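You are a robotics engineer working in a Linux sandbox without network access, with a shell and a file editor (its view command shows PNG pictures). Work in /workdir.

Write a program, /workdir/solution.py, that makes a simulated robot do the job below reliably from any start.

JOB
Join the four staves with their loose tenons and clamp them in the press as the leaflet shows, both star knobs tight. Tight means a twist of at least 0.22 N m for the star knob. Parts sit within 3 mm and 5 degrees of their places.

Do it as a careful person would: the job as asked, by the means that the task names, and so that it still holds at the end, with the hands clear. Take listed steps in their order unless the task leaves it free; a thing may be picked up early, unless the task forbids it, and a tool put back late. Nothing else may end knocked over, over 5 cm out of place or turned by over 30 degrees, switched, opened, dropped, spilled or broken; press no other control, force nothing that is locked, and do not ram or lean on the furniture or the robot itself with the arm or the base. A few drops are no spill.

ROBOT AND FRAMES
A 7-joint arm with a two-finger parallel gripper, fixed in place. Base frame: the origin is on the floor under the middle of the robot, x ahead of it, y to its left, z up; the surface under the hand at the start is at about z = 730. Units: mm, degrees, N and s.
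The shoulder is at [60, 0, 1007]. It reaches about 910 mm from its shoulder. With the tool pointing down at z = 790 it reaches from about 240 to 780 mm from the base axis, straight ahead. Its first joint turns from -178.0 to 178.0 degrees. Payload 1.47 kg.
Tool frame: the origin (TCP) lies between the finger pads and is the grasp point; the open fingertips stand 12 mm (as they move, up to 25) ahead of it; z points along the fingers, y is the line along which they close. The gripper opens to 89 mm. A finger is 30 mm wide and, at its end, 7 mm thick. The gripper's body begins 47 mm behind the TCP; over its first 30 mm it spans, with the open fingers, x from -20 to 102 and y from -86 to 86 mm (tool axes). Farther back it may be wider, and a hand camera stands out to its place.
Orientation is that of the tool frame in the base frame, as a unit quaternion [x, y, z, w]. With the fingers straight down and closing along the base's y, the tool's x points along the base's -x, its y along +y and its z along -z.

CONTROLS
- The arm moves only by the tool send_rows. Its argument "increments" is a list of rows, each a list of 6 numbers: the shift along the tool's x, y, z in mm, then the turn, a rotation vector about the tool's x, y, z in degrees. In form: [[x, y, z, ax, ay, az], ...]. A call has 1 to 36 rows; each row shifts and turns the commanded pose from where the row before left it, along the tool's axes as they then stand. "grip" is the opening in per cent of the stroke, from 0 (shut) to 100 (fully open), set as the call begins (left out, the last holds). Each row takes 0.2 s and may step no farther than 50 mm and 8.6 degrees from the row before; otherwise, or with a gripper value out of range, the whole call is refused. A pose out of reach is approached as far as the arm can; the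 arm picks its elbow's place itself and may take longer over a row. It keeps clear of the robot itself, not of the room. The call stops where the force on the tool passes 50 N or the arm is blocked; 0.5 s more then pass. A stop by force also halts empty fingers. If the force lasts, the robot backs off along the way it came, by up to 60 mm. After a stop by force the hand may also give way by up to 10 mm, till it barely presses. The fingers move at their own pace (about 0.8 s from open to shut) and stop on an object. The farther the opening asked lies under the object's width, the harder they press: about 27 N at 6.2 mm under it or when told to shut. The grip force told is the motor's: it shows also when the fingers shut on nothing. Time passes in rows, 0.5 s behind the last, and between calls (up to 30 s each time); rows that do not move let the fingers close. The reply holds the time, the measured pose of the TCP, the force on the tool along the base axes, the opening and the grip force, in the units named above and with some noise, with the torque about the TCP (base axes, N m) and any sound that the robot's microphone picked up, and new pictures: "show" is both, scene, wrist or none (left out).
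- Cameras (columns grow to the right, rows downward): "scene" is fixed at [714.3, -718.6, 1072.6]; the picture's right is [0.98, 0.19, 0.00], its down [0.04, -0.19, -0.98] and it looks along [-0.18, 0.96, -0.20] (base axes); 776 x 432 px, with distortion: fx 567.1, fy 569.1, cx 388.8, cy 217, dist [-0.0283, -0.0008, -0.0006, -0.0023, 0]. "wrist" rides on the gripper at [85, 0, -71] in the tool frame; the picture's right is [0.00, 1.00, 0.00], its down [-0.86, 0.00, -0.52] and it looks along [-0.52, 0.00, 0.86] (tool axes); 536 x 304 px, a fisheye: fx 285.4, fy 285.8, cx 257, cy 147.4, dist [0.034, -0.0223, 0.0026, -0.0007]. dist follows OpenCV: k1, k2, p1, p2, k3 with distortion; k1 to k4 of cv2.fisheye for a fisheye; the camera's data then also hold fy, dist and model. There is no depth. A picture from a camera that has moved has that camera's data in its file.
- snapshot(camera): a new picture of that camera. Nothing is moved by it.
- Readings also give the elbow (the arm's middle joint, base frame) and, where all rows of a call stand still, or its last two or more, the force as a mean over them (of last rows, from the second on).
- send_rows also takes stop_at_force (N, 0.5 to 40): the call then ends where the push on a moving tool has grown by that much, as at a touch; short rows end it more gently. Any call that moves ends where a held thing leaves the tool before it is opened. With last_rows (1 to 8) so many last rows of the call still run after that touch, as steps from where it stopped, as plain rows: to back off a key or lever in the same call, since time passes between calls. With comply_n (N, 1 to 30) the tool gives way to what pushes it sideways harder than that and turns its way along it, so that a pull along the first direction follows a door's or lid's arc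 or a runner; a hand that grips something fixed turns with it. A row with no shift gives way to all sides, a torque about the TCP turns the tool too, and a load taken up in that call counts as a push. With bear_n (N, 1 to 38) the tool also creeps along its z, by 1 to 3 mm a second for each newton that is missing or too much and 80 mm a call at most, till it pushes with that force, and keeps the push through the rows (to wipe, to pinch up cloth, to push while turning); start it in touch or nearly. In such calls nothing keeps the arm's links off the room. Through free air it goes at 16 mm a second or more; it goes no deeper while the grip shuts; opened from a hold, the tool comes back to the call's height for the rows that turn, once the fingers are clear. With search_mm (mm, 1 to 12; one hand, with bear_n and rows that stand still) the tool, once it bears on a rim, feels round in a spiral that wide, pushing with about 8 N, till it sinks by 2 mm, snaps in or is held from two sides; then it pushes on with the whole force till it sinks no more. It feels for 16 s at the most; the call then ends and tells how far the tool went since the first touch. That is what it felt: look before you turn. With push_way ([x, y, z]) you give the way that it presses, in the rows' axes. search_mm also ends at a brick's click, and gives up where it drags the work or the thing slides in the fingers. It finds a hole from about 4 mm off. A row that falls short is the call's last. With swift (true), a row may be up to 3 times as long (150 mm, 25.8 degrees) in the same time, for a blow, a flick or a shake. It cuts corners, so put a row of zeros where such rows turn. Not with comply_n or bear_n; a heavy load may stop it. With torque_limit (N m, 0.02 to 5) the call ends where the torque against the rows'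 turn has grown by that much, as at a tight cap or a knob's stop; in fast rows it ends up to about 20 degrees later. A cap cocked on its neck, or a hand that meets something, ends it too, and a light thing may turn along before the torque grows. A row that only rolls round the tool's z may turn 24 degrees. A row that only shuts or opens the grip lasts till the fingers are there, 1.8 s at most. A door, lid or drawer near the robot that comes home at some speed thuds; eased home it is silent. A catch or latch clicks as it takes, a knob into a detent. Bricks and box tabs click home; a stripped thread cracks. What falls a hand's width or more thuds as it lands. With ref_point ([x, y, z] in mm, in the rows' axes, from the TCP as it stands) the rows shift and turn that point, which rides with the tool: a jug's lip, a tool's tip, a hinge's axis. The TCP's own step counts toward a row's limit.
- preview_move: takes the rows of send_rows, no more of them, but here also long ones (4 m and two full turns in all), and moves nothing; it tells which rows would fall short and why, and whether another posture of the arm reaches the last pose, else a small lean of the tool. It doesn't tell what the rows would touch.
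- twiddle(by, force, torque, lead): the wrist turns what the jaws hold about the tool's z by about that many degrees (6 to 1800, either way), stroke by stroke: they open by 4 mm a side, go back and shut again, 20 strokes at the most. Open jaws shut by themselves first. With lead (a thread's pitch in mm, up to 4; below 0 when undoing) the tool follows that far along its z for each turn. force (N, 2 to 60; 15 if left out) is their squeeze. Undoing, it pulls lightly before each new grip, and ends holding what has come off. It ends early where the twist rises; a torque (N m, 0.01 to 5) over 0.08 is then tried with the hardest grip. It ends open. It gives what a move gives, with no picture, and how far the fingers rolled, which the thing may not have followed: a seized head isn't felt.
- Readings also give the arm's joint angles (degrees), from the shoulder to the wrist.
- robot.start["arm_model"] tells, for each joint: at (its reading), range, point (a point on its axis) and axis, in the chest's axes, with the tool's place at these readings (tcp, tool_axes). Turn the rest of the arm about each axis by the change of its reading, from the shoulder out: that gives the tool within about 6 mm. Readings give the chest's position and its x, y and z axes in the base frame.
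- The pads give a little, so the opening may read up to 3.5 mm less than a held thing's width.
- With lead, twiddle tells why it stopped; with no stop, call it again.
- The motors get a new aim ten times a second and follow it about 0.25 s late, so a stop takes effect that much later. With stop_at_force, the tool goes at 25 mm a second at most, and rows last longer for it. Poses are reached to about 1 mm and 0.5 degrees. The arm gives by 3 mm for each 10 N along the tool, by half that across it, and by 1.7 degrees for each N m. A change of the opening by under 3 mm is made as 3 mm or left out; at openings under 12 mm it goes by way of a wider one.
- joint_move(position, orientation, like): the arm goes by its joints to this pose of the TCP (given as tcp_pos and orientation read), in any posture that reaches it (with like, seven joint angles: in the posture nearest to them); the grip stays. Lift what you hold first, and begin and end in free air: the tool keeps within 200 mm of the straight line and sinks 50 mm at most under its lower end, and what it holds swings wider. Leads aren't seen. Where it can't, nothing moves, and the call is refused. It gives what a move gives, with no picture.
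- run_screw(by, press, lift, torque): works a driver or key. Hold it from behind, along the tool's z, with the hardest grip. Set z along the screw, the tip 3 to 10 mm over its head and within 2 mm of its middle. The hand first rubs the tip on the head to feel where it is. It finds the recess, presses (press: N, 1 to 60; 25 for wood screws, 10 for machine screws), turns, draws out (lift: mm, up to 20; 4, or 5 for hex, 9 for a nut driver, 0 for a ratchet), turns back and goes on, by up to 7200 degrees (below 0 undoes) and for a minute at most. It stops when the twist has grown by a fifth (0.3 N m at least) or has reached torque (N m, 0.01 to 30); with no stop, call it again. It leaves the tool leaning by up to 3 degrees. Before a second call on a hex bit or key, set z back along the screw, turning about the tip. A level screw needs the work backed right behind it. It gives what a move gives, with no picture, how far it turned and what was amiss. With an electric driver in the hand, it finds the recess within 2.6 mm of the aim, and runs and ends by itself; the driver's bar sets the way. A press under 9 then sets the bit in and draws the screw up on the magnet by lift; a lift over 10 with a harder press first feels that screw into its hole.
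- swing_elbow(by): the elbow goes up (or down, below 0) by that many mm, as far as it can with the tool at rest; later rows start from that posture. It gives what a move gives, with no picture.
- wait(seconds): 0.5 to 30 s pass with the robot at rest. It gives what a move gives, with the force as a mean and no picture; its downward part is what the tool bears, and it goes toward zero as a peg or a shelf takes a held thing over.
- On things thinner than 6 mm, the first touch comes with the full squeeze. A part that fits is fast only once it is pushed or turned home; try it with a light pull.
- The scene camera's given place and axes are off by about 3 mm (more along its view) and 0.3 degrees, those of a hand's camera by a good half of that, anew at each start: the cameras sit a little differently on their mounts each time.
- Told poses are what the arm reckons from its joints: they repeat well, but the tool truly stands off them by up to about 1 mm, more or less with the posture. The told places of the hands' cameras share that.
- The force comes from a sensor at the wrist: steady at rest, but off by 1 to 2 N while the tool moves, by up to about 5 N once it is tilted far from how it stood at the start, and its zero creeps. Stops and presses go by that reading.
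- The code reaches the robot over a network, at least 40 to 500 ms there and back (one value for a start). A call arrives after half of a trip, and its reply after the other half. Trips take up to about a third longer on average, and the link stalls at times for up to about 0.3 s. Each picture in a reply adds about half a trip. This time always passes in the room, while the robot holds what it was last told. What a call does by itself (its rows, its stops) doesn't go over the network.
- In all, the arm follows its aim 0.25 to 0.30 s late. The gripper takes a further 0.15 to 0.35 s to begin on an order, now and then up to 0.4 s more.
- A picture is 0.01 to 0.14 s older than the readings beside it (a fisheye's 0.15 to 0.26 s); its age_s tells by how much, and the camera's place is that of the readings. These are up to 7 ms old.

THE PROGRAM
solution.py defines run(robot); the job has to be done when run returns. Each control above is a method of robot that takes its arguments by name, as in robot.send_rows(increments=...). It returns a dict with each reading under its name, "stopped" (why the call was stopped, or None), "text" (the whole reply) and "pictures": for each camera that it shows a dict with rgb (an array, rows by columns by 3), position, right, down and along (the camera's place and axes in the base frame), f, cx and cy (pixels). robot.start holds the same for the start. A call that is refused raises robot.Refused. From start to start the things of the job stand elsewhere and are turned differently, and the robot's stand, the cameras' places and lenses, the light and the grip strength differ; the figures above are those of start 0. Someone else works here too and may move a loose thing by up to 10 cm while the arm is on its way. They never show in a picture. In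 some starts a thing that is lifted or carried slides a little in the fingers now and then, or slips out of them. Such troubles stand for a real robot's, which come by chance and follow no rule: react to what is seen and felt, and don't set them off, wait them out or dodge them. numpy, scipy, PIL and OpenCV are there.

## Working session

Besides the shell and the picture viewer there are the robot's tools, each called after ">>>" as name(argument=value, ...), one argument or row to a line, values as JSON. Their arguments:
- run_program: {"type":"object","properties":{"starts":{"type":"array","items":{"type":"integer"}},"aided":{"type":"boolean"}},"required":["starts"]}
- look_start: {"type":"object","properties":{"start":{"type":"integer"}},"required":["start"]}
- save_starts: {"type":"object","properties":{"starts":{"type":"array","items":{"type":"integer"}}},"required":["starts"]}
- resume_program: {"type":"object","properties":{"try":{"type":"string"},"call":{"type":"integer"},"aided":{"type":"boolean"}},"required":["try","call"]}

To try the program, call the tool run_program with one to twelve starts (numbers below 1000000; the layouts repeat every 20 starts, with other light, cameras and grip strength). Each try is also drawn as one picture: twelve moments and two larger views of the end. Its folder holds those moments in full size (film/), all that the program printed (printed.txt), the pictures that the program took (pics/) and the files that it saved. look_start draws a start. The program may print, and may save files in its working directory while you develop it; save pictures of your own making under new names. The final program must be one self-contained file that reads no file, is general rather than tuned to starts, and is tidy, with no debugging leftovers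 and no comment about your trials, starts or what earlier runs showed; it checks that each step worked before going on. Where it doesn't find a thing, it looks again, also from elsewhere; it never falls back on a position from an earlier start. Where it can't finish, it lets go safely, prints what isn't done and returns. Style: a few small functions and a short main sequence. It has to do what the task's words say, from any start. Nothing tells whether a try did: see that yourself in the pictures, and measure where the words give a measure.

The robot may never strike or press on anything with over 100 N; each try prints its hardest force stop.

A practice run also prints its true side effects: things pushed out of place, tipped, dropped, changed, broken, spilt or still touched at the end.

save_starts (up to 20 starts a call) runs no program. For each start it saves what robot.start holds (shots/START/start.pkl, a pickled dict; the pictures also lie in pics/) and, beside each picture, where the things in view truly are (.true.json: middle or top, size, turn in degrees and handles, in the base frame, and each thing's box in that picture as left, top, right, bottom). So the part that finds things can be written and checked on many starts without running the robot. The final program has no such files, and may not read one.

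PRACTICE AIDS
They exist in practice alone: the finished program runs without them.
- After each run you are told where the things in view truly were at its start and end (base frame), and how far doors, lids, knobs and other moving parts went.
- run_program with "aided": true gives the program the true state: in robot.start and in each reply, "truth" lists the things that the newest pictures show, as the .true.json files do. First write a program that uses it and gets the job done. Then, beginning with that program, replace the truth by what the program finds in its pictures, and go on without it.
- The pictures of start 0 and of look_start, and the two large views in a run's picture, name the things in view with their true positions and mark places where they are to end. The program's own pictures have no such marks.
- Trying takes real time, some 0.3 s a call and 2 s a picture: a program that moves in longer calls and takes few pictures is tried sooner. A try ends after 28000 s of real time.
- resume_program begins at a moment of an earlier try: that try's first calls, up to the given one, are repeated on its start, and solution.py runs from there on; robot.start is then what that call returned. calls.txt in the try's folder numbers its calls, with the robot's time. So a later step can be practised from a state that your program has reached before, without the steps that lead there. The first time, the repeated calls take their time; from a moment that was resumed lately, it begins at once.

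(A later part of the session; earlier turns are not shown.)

```bash
cd /workdir; wc -l src/*.py
```

```text
   89 src/a_geometry.py
  128 src/b_parts.py
   90 src/c_vision.py
  194 src/d_find.py
  128 src/e_arm.py
  143 src/f_plan.py
  155 src/g_look.py
  277 src/h_work.py
 1204 total
```

```bash
cd /workdir; cat src/a_*.py src/b_*.py src/c_*.py
```

```text
"""Stack four staves with loose tenons in the panel press; clamp them with bar, spacers and knobs.

Poses are 4x4 matrices in the base frame (mm, degrees). A thing's own frame lies in the middle
of its top face, with x along its length and z up.
"""
from contextlib import suppress
from copy import copy
from dataclasses import dataclass
from functools import cache
from itertools import product
from typing import NamedTuple

import cv2
import numpy as np
from numpy.linalg import inv, norm
from scipy.spatial.transform import Rotation


class Trouble(Exception):
    """A step did not work out."""


def expect(condition, complaint):
    if not condition:
        raise Trouble(complaint)


# ---------------------------------------------------------------- geometry

def rigid(rotation, position):
    pose = np.eye(4)
    pose[:3, :3], pose[:3, 3] = rotation, position
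    return pose


def frame(x=0, y=0, z=0, yaw=0, pitch=0, roll=0):
    return rigid(Rotation.from_euler("ZYX", [yaw, pitch, roll], degrees=True).as_matrix(), [x, y, z])


def from_row(row):
    """The pose for a shift and a rotation vector."""
    return rigid(cv2.Rodrigues(np.radians(row[3:]))[0], row[:3])


def to_row(pose):
    return np.r_[pose[:3, 3], Rotation.from_matrix(pose[:3, :3]).as_rotvec(degrees=True)]


def apply(pose, points):
    return points @ pose[:3, :3].T + pose[:3, 3]


def raised(pose, height):
    return frame(z=height) @ pose


def apart(pose, other):
    return norm((pose - other)[:3, 3])


def unit(vectors):
    return vectors / (norm(vectors, axis=-1, keepdims=True) + 1e-9)


def heading(vector):
    return np.degrees(np.arctan2(vector[1], vector[0]))


def tilt(pose):
    return np.degrees(np.arccos(np.clip(pose[2, 2], -1, 1)))


def lattice(*spans, spacing=9):
    """Points that fill a box, given its span along each axis."""
    return np.array(list(product(*(np.linspace(a, b, 2 + int(abs(b - a) / spacing)) for a, b in spans))))


def rectangle(length, width):
    return np.array([[1, -1], [1, 1], [-1, 1], [-1, -1]]) * [length / 2, width / 2]


def circle(diameter, sides=16, lobes=0):
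    angle = np.arange(sides) * 2 * np.pi / sides
    return (diameter / 2 + lobes * np.cos(6 * angle))[:, None] * np.c_[np.cos(angle), np.sin(angle)]


def oblong(length, width):
    end = circle(width, 8)[[6, 7, 0, 1, 2]] + [(length - width) / 2, 0]
    return np.r_[end, -end]


# ---------------------------------------------------------------- the parts and the job

def prism_edges(outline, wall):
    """Samples on the edges of an upright prism: point, tangent and the normals of both faces."""
    up, samples = np.array([0, 0, 1.0]), []
    corners = np.c_[outline, np.zeros(len(outline))]
    for before, corner, after in zip(np.roll(corners, 1, 0), corners, np.roll(corners, -1, 0)):
        along, count = unit(after - corner), max(1, int(norm(after - corner) ** 0.6))
        side, last_side = np.cross(along, up), np.cross(unit(corner - before), up)
        tops = corner + np.outer((np.arange(count) + 0.8) / (count + 0.6), after - corner)
        samples += [[top, along, up, side if wall else up] for top in tops]
        if wall:
            samples += [[top - wall * up, along, -up, side] for top in tops]
            samples += [[corner - share * wall * up, up, last_side, side] for share in (0.25, 0.5, 0.75)]
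    return np.array(samples)


def moved_edges(pose, edges):
    return edges @ pose[:3, :3].T + np.r_[pose[None, :3, 3], np.zeros((3, 3))]


class Shape:
    """A prism with holes in its top and bottom faces.

    colour: log brightness, log red/green and log green/blue, all against those of the mat.
    wall: how much of the height shows as a side wall. bite: how far the fingers reach down it.
    extras: further solid boxes, as (middle, size).
    """

    def __init__(self, outline, height, colour, holes=(), holes_below=(), wall=None, bite=0, extras=()):
        self.outline, self.height, self.colour, self.bite = outline, height, np.float32(colour), bite
        self.length, self.width = np.ptp(outline, axis=0)
        self.round, self.long = self.length < 1.2 * self.width, self.length > 200
        self.holes, self.holes_below, self.wall = holes, holes_below, wall or height
        self.edges = np.concatenate([prism_edges(outline, self.wall), *(prism_edges(hole, 0) for hole in holes),
                                     *(moved_edges(self.face(2), prism_edges(hole, 0)) for hole in holes_below)])
        self.boxes = [((0, 0, -height / 2), (self.length, self.width, height)), *extras]

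    def face(self, quarter):
        """The frame of the top (0), the bottom (2) or a side (1, 3), with z pointing out of it."""
        return frame(z=-self.height / 2, roll=90 * quarter) @ frame(z=(self.height, self.width)[quarter % 2] / 2)

    def joined(self, *others):
        """This shape with others set on it, each given as (shape, pose)."""
        whole = copy(self)
        for shape, pose in others:
            whole.edges = np.r_[whole.edges, moved_edges(pose, shape.edges)]
            whole.boxes = whole.boxes + [(apply(pose, np.array(middle)), size) for middle, size in shape.boxes]
        return whole

    def points(self):
        return np.r_[self.edges[:, 0], [[0, 0, -self.height]]]


def pair(outline, x):
    return [outline + [x, 0], outline - [x, 0]] if x else []


def stave(height, mortises_above, mortises_below, colour):
    mortise = oblong(20.6, 6.6)
    return Shape(rectangle(228, 18), height, colour, pair(mortise, mortises_above), pair(mortise, mortises_below), bite=22)


def star_knob(colour):
    star = Shape(circle(37, 36, lobes=2.4), 13, colour, [BORE], bite=15)
    knob = star.joined((Shape(circle(18, 12), 10, colour, (), [BORE]), frame(z=-13)))
    knob.height = 23
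    return knob


ROD_X, ROD_HEIGHT, BORE = 138, 185, circle(9.4, 8)
RODS = [(Shape(circle(8, 12), ROD_HEIGHT, (0, 0, 0)), frame(x, 0, ROD_HEIGHT)) for x in (-ROD_X, ROD_X)]
FEET = [((x, 0, -36), (50, 150, 12)) for x in (-110, 110)]
WALL_AND_WINDOW = [((-740, 93, 0), (4000, 200, 2000)), ((0, 70, 500), (1200, 200, 1000)), ((0, 45, 10), (1200, 200, 20))]
SHAPES = {
    "sill": Shape(rectangle(1200, 200), 30, (0, 0, 0), extras=WALL_AND_WINDOW),
    "mat": Shape(rectangle(860, 330), 10, (0, 0, 0), extras=[((0, 0, -60), (3000, 3000, 100))]),
    "leaflet": Shape(rectangle(420, 297), 100, (0.7, 0.41, 0.09), wall=0.5, extras=[((0, 0, 0), (420, 297, 8))]),
    "press": Shape(rectangle(320, 80), 42, (0.63, 0.56, 0.30), [rectangle(228.8, 18.8)], wall=30, extras=FEET).joined(*RODS),
    "block": Shape(rectangle(150, 90), 17, (0.53, 0.51, 0.20)),
    "walnut": stave(42, 70, 0, (-0.24, 0.65, 0.22)),
    "maple": stave(34, 45, 70, (0.87, 0.43, 0.17)),
    "cherry": stave(36, 80, 45, (0.06, 0.92, 0.40)),
    "beech": stave(38, 0, 80, (0.58, 0.60, 0.37)),
    "bar": Shape(rectangle(320, 32), 22, (0.35, 0.61, 0.45), *[pair(circle(10.6, 8), ROD_X)] * 2, bite=17),
    "tenon": Shape(oblong(20, 6), 30, (0.34, 0.60, 0.31), bite=12.5),
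    "spacer": Shape(circle(24), 10, (0.74, 0.40, 0.07), [BORE], [BORE], bite=7.5),
    "knob": star_knob((-0.58, 0.37, 0.02)),
}
STAVES, EITHER_WAY_UP = {"walnut", "maple", "cherry", "beech"}, {"bar", "tenon", "spacer"}
SOCKETS = [frame(x, y, 18) for x in (-50, 0, 50) for y in (-24, 24)]
SILL_FROM_MAT = frame(740, 405, 248)


@dataclass(eq=False)
class Thing:
    """Something on the table; base is the thing that it sits in or on and moves with."""
    name: str
    pose: np.ndarray
    base: "Thing" = None

    @property
    def shape(self):
        return SHAPES[self.name]


class Step(NamedTuple):
    """A part's top goes to (x, 0, z) in the frame of a landmark; its slot, tenons or rods take it in by depth."""
    part: str
    landmark: str
    x: float
    z: float
    depth: float


BOARD = [
    Step("walnut", "press", 0, 30, 12), Step("tenon", "walnut", -70, 15, 15), Step("tenon", "walnut", 70, 15, 15),
    Step("maple", "press", 0, 64, 15), Step("tenon", "maple", -45, 15, 15), Step("tenon", "maple", 45, 15, 15),
    Step("cherry", "press", 0, 100, 15), Step("tenon", "cherry", -80, 15, 15), Step("tenon", "cherry", 80, 15, 15),
    Step("beech", "press", 0, 138, 15),
]
CLAMP = [
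    Step("bar", "press", 0, 160, 47),
    Step("spacer", "press", -ROD_X, 170, 25), Step("spacer", "press", ROD_X, 170, 25),
    Step("knob", "press", -ROD_X, 201, 7.5), Step("knob", "press", ROD_X, 201, 7.5),
]


# ---------------------------------------------------------------- fitting shapes to pictures

class View:
    """A wrist picture in colours relative to the mat's, and the pose of the camera that took it."""

    def __init__(self, picture, camera):
        self.lens, self.camera = picture, camera
        self.image = cv2.GaussianBlur(picture["rgb"].astype(np.float32), (0, 0), 0.6) + 10
        teal = self.image[..., 1:].min(2) > 1.35 * self.image[..., 0]
        self.shows_mat = teal.mean() > 0.02
        self.image /= np.median(self.image[teal], 0) if self.shows_mat else np.float32([66, 99, 105])

    def hide(self, points):
        """Blank out what lies behind a solid with these points."""
        hull = cv2.convexHull(np.int32(self.pixels(apply(inv(self.camera), points)).round()))
        cv2.fillConvexPoly(self.image, hull, (np.nan,) * 3)

    def pixels(self, points):
        """Fisheye projection of points given in the camera's frame."""
        angle = np.arctan2(norm(points[..., :2], axis=-1), points[..., 2])
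        radius = angle * np.polyval([*self.lens["dist"][3::-1], 1], angle ** 2)
        scale, centre = [self.lens["f"], self.lens["fy"]], [self.lens["cx"], self.lens["cy"]]
        return np.float32(unit(points[..., :2]) * radius[..., None] * scale + centre)

    def sample(self, points):
        return cv2.remap(self.image, self.pixels(points), None, cv2.INTER_LINEAR, borderValue=(np.nan,) * 3)


def strongest_steps(colours, places, reach):
    """For rows of colours sampled at half-pixel places: where each row's edge is, and how clear (0 to 1)."""
    slope = norm(colours[:, 2:] - colours[:, :-2], axis=2)
    before, here, after, places = slope[:, :-2], slope[:, 1:-1], slope[:, 2:], places[2:-2]
    contrast = np.where((here >= before) & (here >= after), here / colours[:, 2:-2].mean(2), 0)
    best = np.arange(len(here)), (contrast / (contrast + 0.15) * np.exp(-0.7 * (places / reach) ** 2)).argmax(1)
    fraction = np.clip((after - before)[best] / ((2 * here - before - after)[best] + 1e-6), -1, 1)
    return places[best[1]] + fraction / 4, contrast[best] ** 2 / (contrast[best] ** 2 + 0.1 ** 2)


def unblocked(points, eye, boxes):
    """Which points are seen from the eye past all the boxes."""
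    middles, sizes = np.array(boxes).transpose(1, 0, 2)[:, :, None]
    ends = [(middles + side * (sizes / 2 - 1) - points) / (eye - points + 1e-9) for side in (-1, 1)]
    return np.all(np.maximum(np.minimum(*ends).max(2), 0) > np.maximum(*ends).min(2), axis=0)


def edge_offsets(view, shape, pose, reach):
    """Search across the visible edges of a thing, whose pose is given in the camera's frame.

    Returns for each sample the offset of the edge in pixels, its clarity, and how that offset
    answers to a small move of the thing (6 values) and of the camera (6 more).
    """
    points, tangents, *faces = shape.edges.transpose(1, 0, 2)
    rays = points - inv(pose)[:3, 3]
    facing = sum((rays * face).sum(1) < 0 for face in faces)
    shown = (facing == 1) | (facing == 2) & (np.abs(tangents[:, 2]) < 0.5)
    if len(shape.boxes) > 1:
        shown &= unblocked(points, inv(pose)[:3, 3], shape.boxes)
    points, across = points[shown], unit(np.cross(rays, tangents))[shown]
    pixel = norm(rays[shown], axis=1, keepdims=True) / view.lens["f"]
    places = np.arange(-reach - 1, reach + 1.1, 0.5)
    colours = view.sample(apply(pose, points[:, None] + (across * pixel)[:, None] * places[:, None]))
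    seen = np.isfinite(colours).all((1, 2))
    turned = across @ pose[:3, :3].T
    answer = np.c_[across, np.radians(np.cross(points, across)),
                   -turned, -np.radians(np.cross(apply(pose, points), turned))] / pixel
    return *strongest_steps(colours[seen], places, reach), answer[seen]


def fit(views, shape, guess, spread, reaches=(6, 4, 3, 2, 2)):
    """Pull a shape's edges onto those in the views.

    spread: how far the guess (6 values) and the camera's mount (6 more, if given) may be off.
    Returns the share of the edges that were met, along both level axes, the pose, and the mount's correction.
    """
    free, change, prior = len(spread), np.zeros(12), np.diag(1 / np.square(spread))
    for reach in reaches:
        pose, mount = guess @ from_row(change[:6]), from_row(change[6:])
        found = [edge_offsets(view, shape, inv(view.camera @ mount) @ pose, reach) for view in views]
        offset, clarity, answer = (np.concatenate(column) for column in zip(*found))
        answer, step = answer[:, :free], np.zeros(free)
        for width in reach * np.array([1, 0.5, 0.25, 0.2]):
            weighted = answer.T * clarity / (1 + ((offset - answer @ step) / width) ** 2) ** 2
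            step = np.linalg.solve(weighted @ answer + prior, weighted @ offset - prior @ change[:free])
        change[:free] += step
    met = clarity * np.exp(-(offset - answer @ step) ** 2)
    level = np.delete(unit(answer[:, :3]) ** 2, np.abs(guess[2, :3]).argmax(), 1)
    share = np.sqrt(np.prod((met @ level + met.sum() / (2 * len(met) + 10)) / (level.sum(0) + 1)))
    return share, guess @ from_row(change[:6]), from_row(change[6:])
```

```bash
cd /workdir; cat src/d_*.py src/e_*.py
```

```text
# ---------------------------------------------------------------- finding things

TABLE_HEIGHT, SHOULDER = 730, np.array([60, 0, 0])
COLOUR_AXES = np.float32([[1 / 3, 1 / 3, 1 / 3], [1, -1, 0], [0, 1, -1]])


def score_of(entry):
    return entry[0]


def best_of(scored):
    return max(scored, key=score_of)[1]


def room(points, things, upward=4):
    """How far each point stays from the things; a gap above a thing counts `upward` times."""
    gaps = np.full(len(points), 1e3)
    for thing in things:
        local = apply(inv(thing.pose), points)
        for middle, size in thing.shape.boxes:
            outside = np.maximum(np.abs(local - middle) - np.divide(size, 2), 0) * [1, 1, upward]
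            gaps = np.minimum(gaps, norm(outside, axis=1))
    return gaps


def colour_map(views, colour, plane, span, cell):
    """A grid over a rectangle of a plane, and how well the views agree that it has this colour (0 to 1)."""
    points = apply(plane, np.dstack(np.meshgrid(*(np.arange(-side / 2, side / 2, cell) for side in span), [0])))
    total, weights = np.log(0.1) * 0.02, 0.02
    for view in views:
        seen = np.float32(apply(inv(view.camera), points))
        off = (np.log(view.sample(seen)) @ COLOUR_AXES.T - colour) / np.float32([0.25, 0.06, 0.06])
        likeness = np.log(0.1 + np.exp(-0.5 * (off ** 2).sum(2)))
        weight = np.isfinite(likeness) * (400 / norm(seen, axis=2)) ** 4
        total, weights = total + np.nan_to_num(likeness) * weight, weights + weight
    return points, np.float32(np.exp(total / weights) - 0.1)


def stand_out(picture, outline):
    """How far a face of this outline (in cells) would stand out from its surroundings, at each cell."""
    half = int(np.abs(outline).max()) + 7
    face = np.zeros((2 * half + 1,) * 2, np.float32)
    cv2.fillPoly(face, [np.int32(16 * (outline + half))], 1, shift=4)
    rim = cv2.dilate(face, np.ones((9, 9))) - cv2.dilate(face, np.ones((3, 3)))
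    inside, around = (cv2.filter2D(picture, -1, k / k.sum()) for k in (face, rim))
    return inside * (1 - around) ** 2


def spots(views, colour, outline, plane, span, allowed=lambda points: True, cell=3):
    """The likeliest places of a face with this colour and outline in a rectangle of a plane, as (score, pose)."""
    points, picture = colour_map(views, colour, plane, span, cell)
    length, width = np.ptp(outline, axis=0)
    yaws = [0] if length < 1.2 * width else np.arange(0, 180, 3)
    scores = np.array([stand_out(picture, outline @ frame(yaw=-yaw)[:2, :2] / cell) for yaw in yaws])
    best = (scores.max(0).ravel() * allowed(points.reshape(-1, 3))).reshape(picture.shape)
    enough = max(0.05, 0.4 * best.max())
    for _ in range(8):
        score, (column, row) = cv2.minMaxLoc(best)[1::2]
        if score > enough:
            yield score, rigid(plane[:3, :3], points[row, column]) @ frame(yaw=yaws[scores[:, row, column].argmax()])
        cv2.circle(best, (column, row), int(max(length / 3, 30) / cell), 0, -1)


def ground(points, things):
    """The height of the upright things under each point."""
    heights = np.zeros(len(points))
    for thing in things:
        local = apply(inv(thing.pose), points)
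        for middle, size in thing.shape.boxes if tilt(thing.pose) < 5 else ():
            over = np.all(np.abs(local - middle)[:, :2] < np.divide(size[:2], 2) - 2, axis=1)
            heights = np.maximum(heights, over * (thing.pose[2, 3] + middle[2] + size[2] / 2))
    return heights


def set_down(shape, middle, level):
    """The pose of a shape whose middle has this place and turn, once it has sunk onto a level or onto levels per point."""
    pose = middle @ frame(z=shape.height / 2)
    return raised(pose, np.max(level - apply(pose, shape.points())[:, 2]))


def ring_guesses(shape, spot, others):
    """The ways in which a spacer or a knob may rest at a spot: flat, leaning, on its rim or on its back."""
    ways = [(0, 0)] + [(yaw, lean) for yaw in range(0, 360, 30) for lean in (44, 90)]
    phases = {0: (0,), 44: (0,), 90: (0,)}
    if shape is SHAPES["knob"]:
        ways, phases = ways + [(0, 180)], {0: (0, 20, 40), 44: (0, 30), 90: (30,), 180: (0, 20, 40)}
    spot = frame(*spot[:3, 3], heading(spot[:3, 3] - SHOULDER))
    levels = np.unique(ground(apply(spot, np.c_[circle(shape.length + 8), np.zeros(16)]), others))
    return [set_down(shape, spot @ frame(yaw=yaw, pitch=lean) @ frame(yaw=phase), level)
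            for yaw, lean in ways for phase in phases[lean] for level in levels[:2]]


def bar_guesses(shape, spot, roll, others):
    """The ways in which an oblong thing may rest near a spot: level, or with one end up on something."""
    def on_ground(middle):
        return set_down(shape, middle, ground(apply(middle @ frame(z=shape.height / 2), shape.points()), others))

    leans = np.arange(-15, 16, 1.5) if shape.long and shape.bite else (0,)
    reach = np.array([-8, 0, 8]) * (1 if shape.length > 100 else 0.4)
    return [min((on_ground(spot @ frame(x, 0.6 * y, pitch=lean, roll=roll)) for lean in leans),
                key=lambda pose: pose[2, 3] - pose[2, 2] * shape.height / 2) for x, y in product(reach, reach)]


def lies_flat(pose):
    return np.abs(pose[2, :3]).max() > np.cos(np.radians(1.2))


def refit(views, shape, guess):
    """(share of edges met, pose) of a thing near a guess; what lies flat stays so."""
    up = np.abs(guess[2, :3]).round()
    spread = np.r_[4 - 3.9 * up, 0.001 + 8 * up] if lies_flat(guess) else [4, 4, 4, 6, 6, 8]
    return fit(views, shape, guess, spread)[:2]


def nearest(views, pose, count=3):
    return sorted(views, key=lambda view: apart(view.camera, pose))[:count]


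def find(views, name, others, around=None, lifts=(0,)):
    """(share of edges met, pose) of a thing that is none of the others, anywhere by the mat or around a pose.

    lifts: how far above the mat it may lie.
    """
    shape, mat = SHAPES[name], others[0]
    plane, span = mat.pose @ frame(0, 90, -4), (1200, 660)
    if around is not None:
        plane[:2, 3], span = around[:2, 3], (shape.length + 300,) * 2
    postures = [(0, shape.outline, shape.height)]
    if shape.bite and not shape.round:
        postures.append((90, rectangle(shape.length, shape.height), shape.width))

    def allowed(points):
        free = [room(points + [0, 0, rise], others[1:], 1) > 0.4 * shape.width for rise in (6, 90)]
        free += [norm((points - twin.pose[:3, 3])[:, :2], axis=1) > shape.width for twin in others if twin.name == name]
        return np.all(free, axis=0) & (apply(inv(mat.pose), points)[:, 1] > -200)

    found = [(0, (0, None))]
    for (roll, outline, height), lift in product(postures, lifts):
        for score, spot in spots(views, shape.colour, outline, raised(plane, height + lift), span, allowed):
            for guess in ring_guesses(shape, spot, others) if shape.round else bar_guesses(shape, spot, roll, others):
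                met, pose = refit(nearest(views, spot), shape, guess)
                points = apply(pose, shape.points())
                rests = abs(np.min(points[:, 2] - ground(points, others))) < 3 and lies_flat(guess) == lies_flat(pose)
                if rests and allowed(points.mean(0)[None])[0]:
                    found.append((met * score ** 0.3 * (1 if lies_flat(pose) else 0.9), (met, pose)))
    return best_of(found)


def brightness(view, points):
    """The log brightness of points against the mat's; nan where the view does not show them."""
    return np.log(view.sample(apply(inv(view.camera), points)[None])[0]).mean(1)


def fills_hole(views, tenon):
    """Whether a tenon stands at this pose; if not, its dark hole shows."""
    return any(brightness(view, apply(tenon, np.outer([0, -7, -15], [0, 0, 1]))).min() > -0.18 for view in views)


def darkness_of_holes(views, shape, pose):
    """How well a stave's mortises show where this pose would have them."""
    total = 0
    for view, (quarter, holes) in product(views, ((0, shape.holes), (2, shape.holes_below))):
        face = pose @ shape.face(quarter)
        for hole in holes:
            points = apply(face, np.r_[hole.mean(0), 0] + np.outer([0, -18, 18], [1, 0, 0]))
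            (inside, *beside), ray = brightness(view, points), view.camera[:3, 3] - points[0]
            weight = max(unit(ray) @ face[:3, 2] - 0.2, 0) * (400 / norm(ray)) ** 2
            total += weight * np.nan_to_num(0.82 - np.exp(inside - np.mean(beside)))
    return total


def find_mat(views):
    """The mat, with its y pointing away from the robot."""
    shape, fits = SHAPES["mat"], []
    for _, spot in spots(views, shape.colour, shape.outline, frame(300, 0, TABLE_HEIGHT + shape.height), (1600, 2000), cell=10):
        spot = spot @ frame(yaw=180 * (spot[:2, 1] @ spot[:2, 3] < 0))
        fits += [fit(views, shape, spot @ frame(x, y, yaw=yaw), [15, 15, 0.3, 0.001, 0.001, 3], (12, 8, 5, 3, 2))
                 for x, y, yaw in product((-12, 0, 12), (-8, 8), (-1.5, 1.5))]
    expect(fits, "the mat is not in sight")
    return Thing("mat", best_of(fits))


def find_leaflet(views, mat):
    """The leaflet that leans behind the mat, found by where its paper begins: a list of one thing, or none."""
    shape = SHAPES["leaflet"]
    points, paper = colour_map(views, shape.colour, mat.pose @ frame(0, 240, -8), (1400, 240), 3)
    strip = cv2.blur(paper, (int(shape.length / 3), 6), borderType=cv2.BORDER_CONSTANT)
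    score, (column, row) = cv2.minMaxLoc(strip[6:] - 2 * strip[:-6])[1::2]
    foot = rigid(mat.pose[:3, :3], points[row + 3, column])
    fits = [fit(views, shape, foot @ frame(x, roll=63) @ frame(y=shape.width / 2), [20, 3, 5, 0.3, 0.1, 1], (10, 7, 5, 3, 2))
            for x in range(-30, 31, 15)]
    return [Thing("leaflet", best_of(fits))] if score > 0.08 else []


# ---------------------------------------------------------------- the arm and its hand

STROKE = 89
STILL = [0.0] * 6


def fingertip(opening):
    return 25 - 13 * (opening / STROKE) ** 3


@cache
def hand_points(opening):
    """Points that fill the fingers, their links, the gripper's body, the camera and the wrist, in the tool's frame."""
    gap, tip = opening / 2, fingertip(opening)
    half = [((-15, 15), (gap, gap + 7), (tip - 13, tip)), ((-15, 15), (gap, gap + 14), (-12, tip - 13)),
            ((-15, 15), (gap, gap + 20), (-22, -12)), ((-15, 15), (gap, gap + 32), (-32, -20)),
            ((-15, 15), (0, 52 + 0.39 * opening), (-75, -32)), ((-35, 35), (0, 50), (-150, -45)),
            ((-56, -35), (0, 18), (-120, -82)), ((72, 108), (0, 18), (-100, -62))]
    points = np.concatenate([lattice(*spans) for spans in half])
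    return np.r_[points, points * [1, -1, 1], lattice((-45, 45), (-45, 45), (-260, -150), spacing=31)]


class Arm:
    """The robot, with its latest readings, the pose it was last told, the part in its hand and the walls it keeps off."""

    def __init__(self, robot):
        self.robot, self.model = robot, {key: np.array(value) for key, value in robot.start["arm_model"].items()}
        self.chest = rigid(np.transpose(robot.start["chest axes"]), robot.start["chest position"])
        self.part, self.hold, self.walls = None, None, []
        self.read(robot.start)
        camera = robot.start["pictures"]["wrist"]
        axes = Rotation.from_matrix([camera[axis] for axis in ("right", "down", "along")]).as_matrix().T
        self.aim, self.mount = self.pose, inv(self.pose) @ rigid(axes, camera["position"])

    def read(self, reply):
        self.pose = rigid(Rotation.from_quat(reply["orientation"]).as_matrix(), reply["tcp_pos"])
        self.opening, self.squeezing = reply["opening"], reply["finger_force"] > 5
        self.angles, self.stopped = np.array(reply["joint angles"]), reply["stopped"] or ""
        if self.stopped:
            self.aim = self.pose
        if self.part and ("left the tool" in self.stopped or self.opening < 3):
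            part, self.part = self.part, None
            if norm((self.pose - part.pose)[:2, 3]) > 40:
                part.pose, part.base = self.pose @ inv(self.hold), None
            raise Trouble(f"the {part.name} slipped out of the fingers")

    def call(self, control, **arguments):
        self.read(getattr(self.robot, control)(**arguments))

    def load(self):
        """Points that fill the held part, in the tool's frame."""
        return apply(inv(self.hold), self.part.shape.points()) if self.part else np.zeros((0, 3))

    def chain(self, angles):
        """The tool's pose at these joint angles, and a point and the direction of each joint's axis."""
        pose, points, axes = self.chest, [], []
        for point, axis, turn in zip(self.model["point"], self.model["axis"], angles - self.model["at"]):
            points.append(apply(pose, point))
            axes.append(pose[:3, :3] @ axis)
            spin = cv2.Rodrigues(axis * np.radians(turn))[0]
            pose = pose @ rigid(spin, point - spin @ point)
        return pose @ rigid(self.model["tool_axes"].T, self.model["tcp"]), np.array(points), np.array(axes)

    def solve(self, goal):
        """Joint angles for a pose, with the elbow up and well short of stretched; None if there are none."""
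        azimuth = heading(goal[:3, 3] - SHOULDER)
        angles = np.array([azimuth, 10, 0, 100, 0, 60, (azimuth - heading(goal[:, 1]) + 90) % 360 - 180])
        free, (low, high) = [0, 1, 3, 4, 5, 6], self.model["range"].T
        for _ in range(25):
            pose, points, axes = self.chain(angles)
            error = np.r_[(goal - pose)[:3, 3], 200 * cv2.Rodrigues(goal[:3, :3] @ pose[:3, :3].T)[0].ravel()]
            if norm(error) < 0.5:
                angles[6] = (angles[6] + 180) % 360 - 180
                return angles if angles[3] > 36 and np.all((low + 3 < angles) & (angles < high - 3)) else None
            slopes = np.c_[np.cross(axes, pose[:3, 3] - points), 200 * axes][free]
            step = np.degrees(np.linalg.solve(slopes @ slopes.T + 25 * np.eye(6), slopes @ error))
            angles[free] += step * min(1, 20 / np.abs(step).max())
        return None

    def send(self, rows, **options):
        self.call("send_rows", increments=np.array(rows).tolist(), **options)

    def glide(self, *poses, step=50, turn=8, **options):
        """Go through the poses in straight lines, in one call."""
        rows = []
        for pose in poses:
            change = to_row(inv(self.aim) @ pose)
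            count = int(max(norm(change[:3]) / step, norm(change[3:]) / turn)) + 1
            way = [from_row(change * index / count) for index in range(count + 1)]
            rows += [to_row(inv(here) @ there) for here, there in zip(way, way[1:])]
            self.aim = pose
        self.send(rows + [STILL], **options)

    def go(self, *poses, **options):
        """Glide through free air and make sure of the last pose."""
        self.glide(*poses, **options)
        if not self.stopped and apart(self.pose, poses[-1]) > 1.5:
            self.aim = self.pose
            self.glide(poses[-1], **options)
        expect(not self.stopped and apart(self.pose, poses[-1]) < 4, "the hand was held up on its way")

    def swing(self, goal):
        """Go by the joints, high over the table. Close to the robot's own body the last bit goes in a straight line."""
        turn, outward = Rotation.from_matrix(goal[:3, :3]).as_quat(), unit((goal[:3, 3] - SHOULDER)[:2])
        for shift in range(0, 150, 30):
            self.aim = stop = frame(*shift * outward) @ goal
            with suppress(self.robot.Refused):
                if (angles := self.solve(stop)) is not None:
                    self.call("joint_move", position=stop[:3, 3].tolist(), orientation=turn.tolist(), like=angles.tolist())
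                    expect(apart(self.pose, stop) < 10, "the arm was held up on its way")
                    return self.go(goal) if shift else None
        raise Trouble("a place is out of reach")

    def grip(self, opening):
        self.send([STILL], grip=min(100, 100 * opening / STROKE))

    def look(self):
        """A view past the fingers and their load."""
        self.call("wait", seconds=0.5)
        view = View(self.robot.snapshot(camera="wrist")["pictures"]["wrist"], self.pose @ self.mount)
        finger = lattice((-17, 17), (self.opening / 2 - 1, self.opening / 2 + 22), (-45, fingertip(self.opening) + 2))
        for side in (1, -1):
            view.hide(apply(self.pose, finger * [1, side, 1]))
        if self.part:
            view.hide(apply(self.pose, self.load() * [1, 1.2, 1]))
        return view
```

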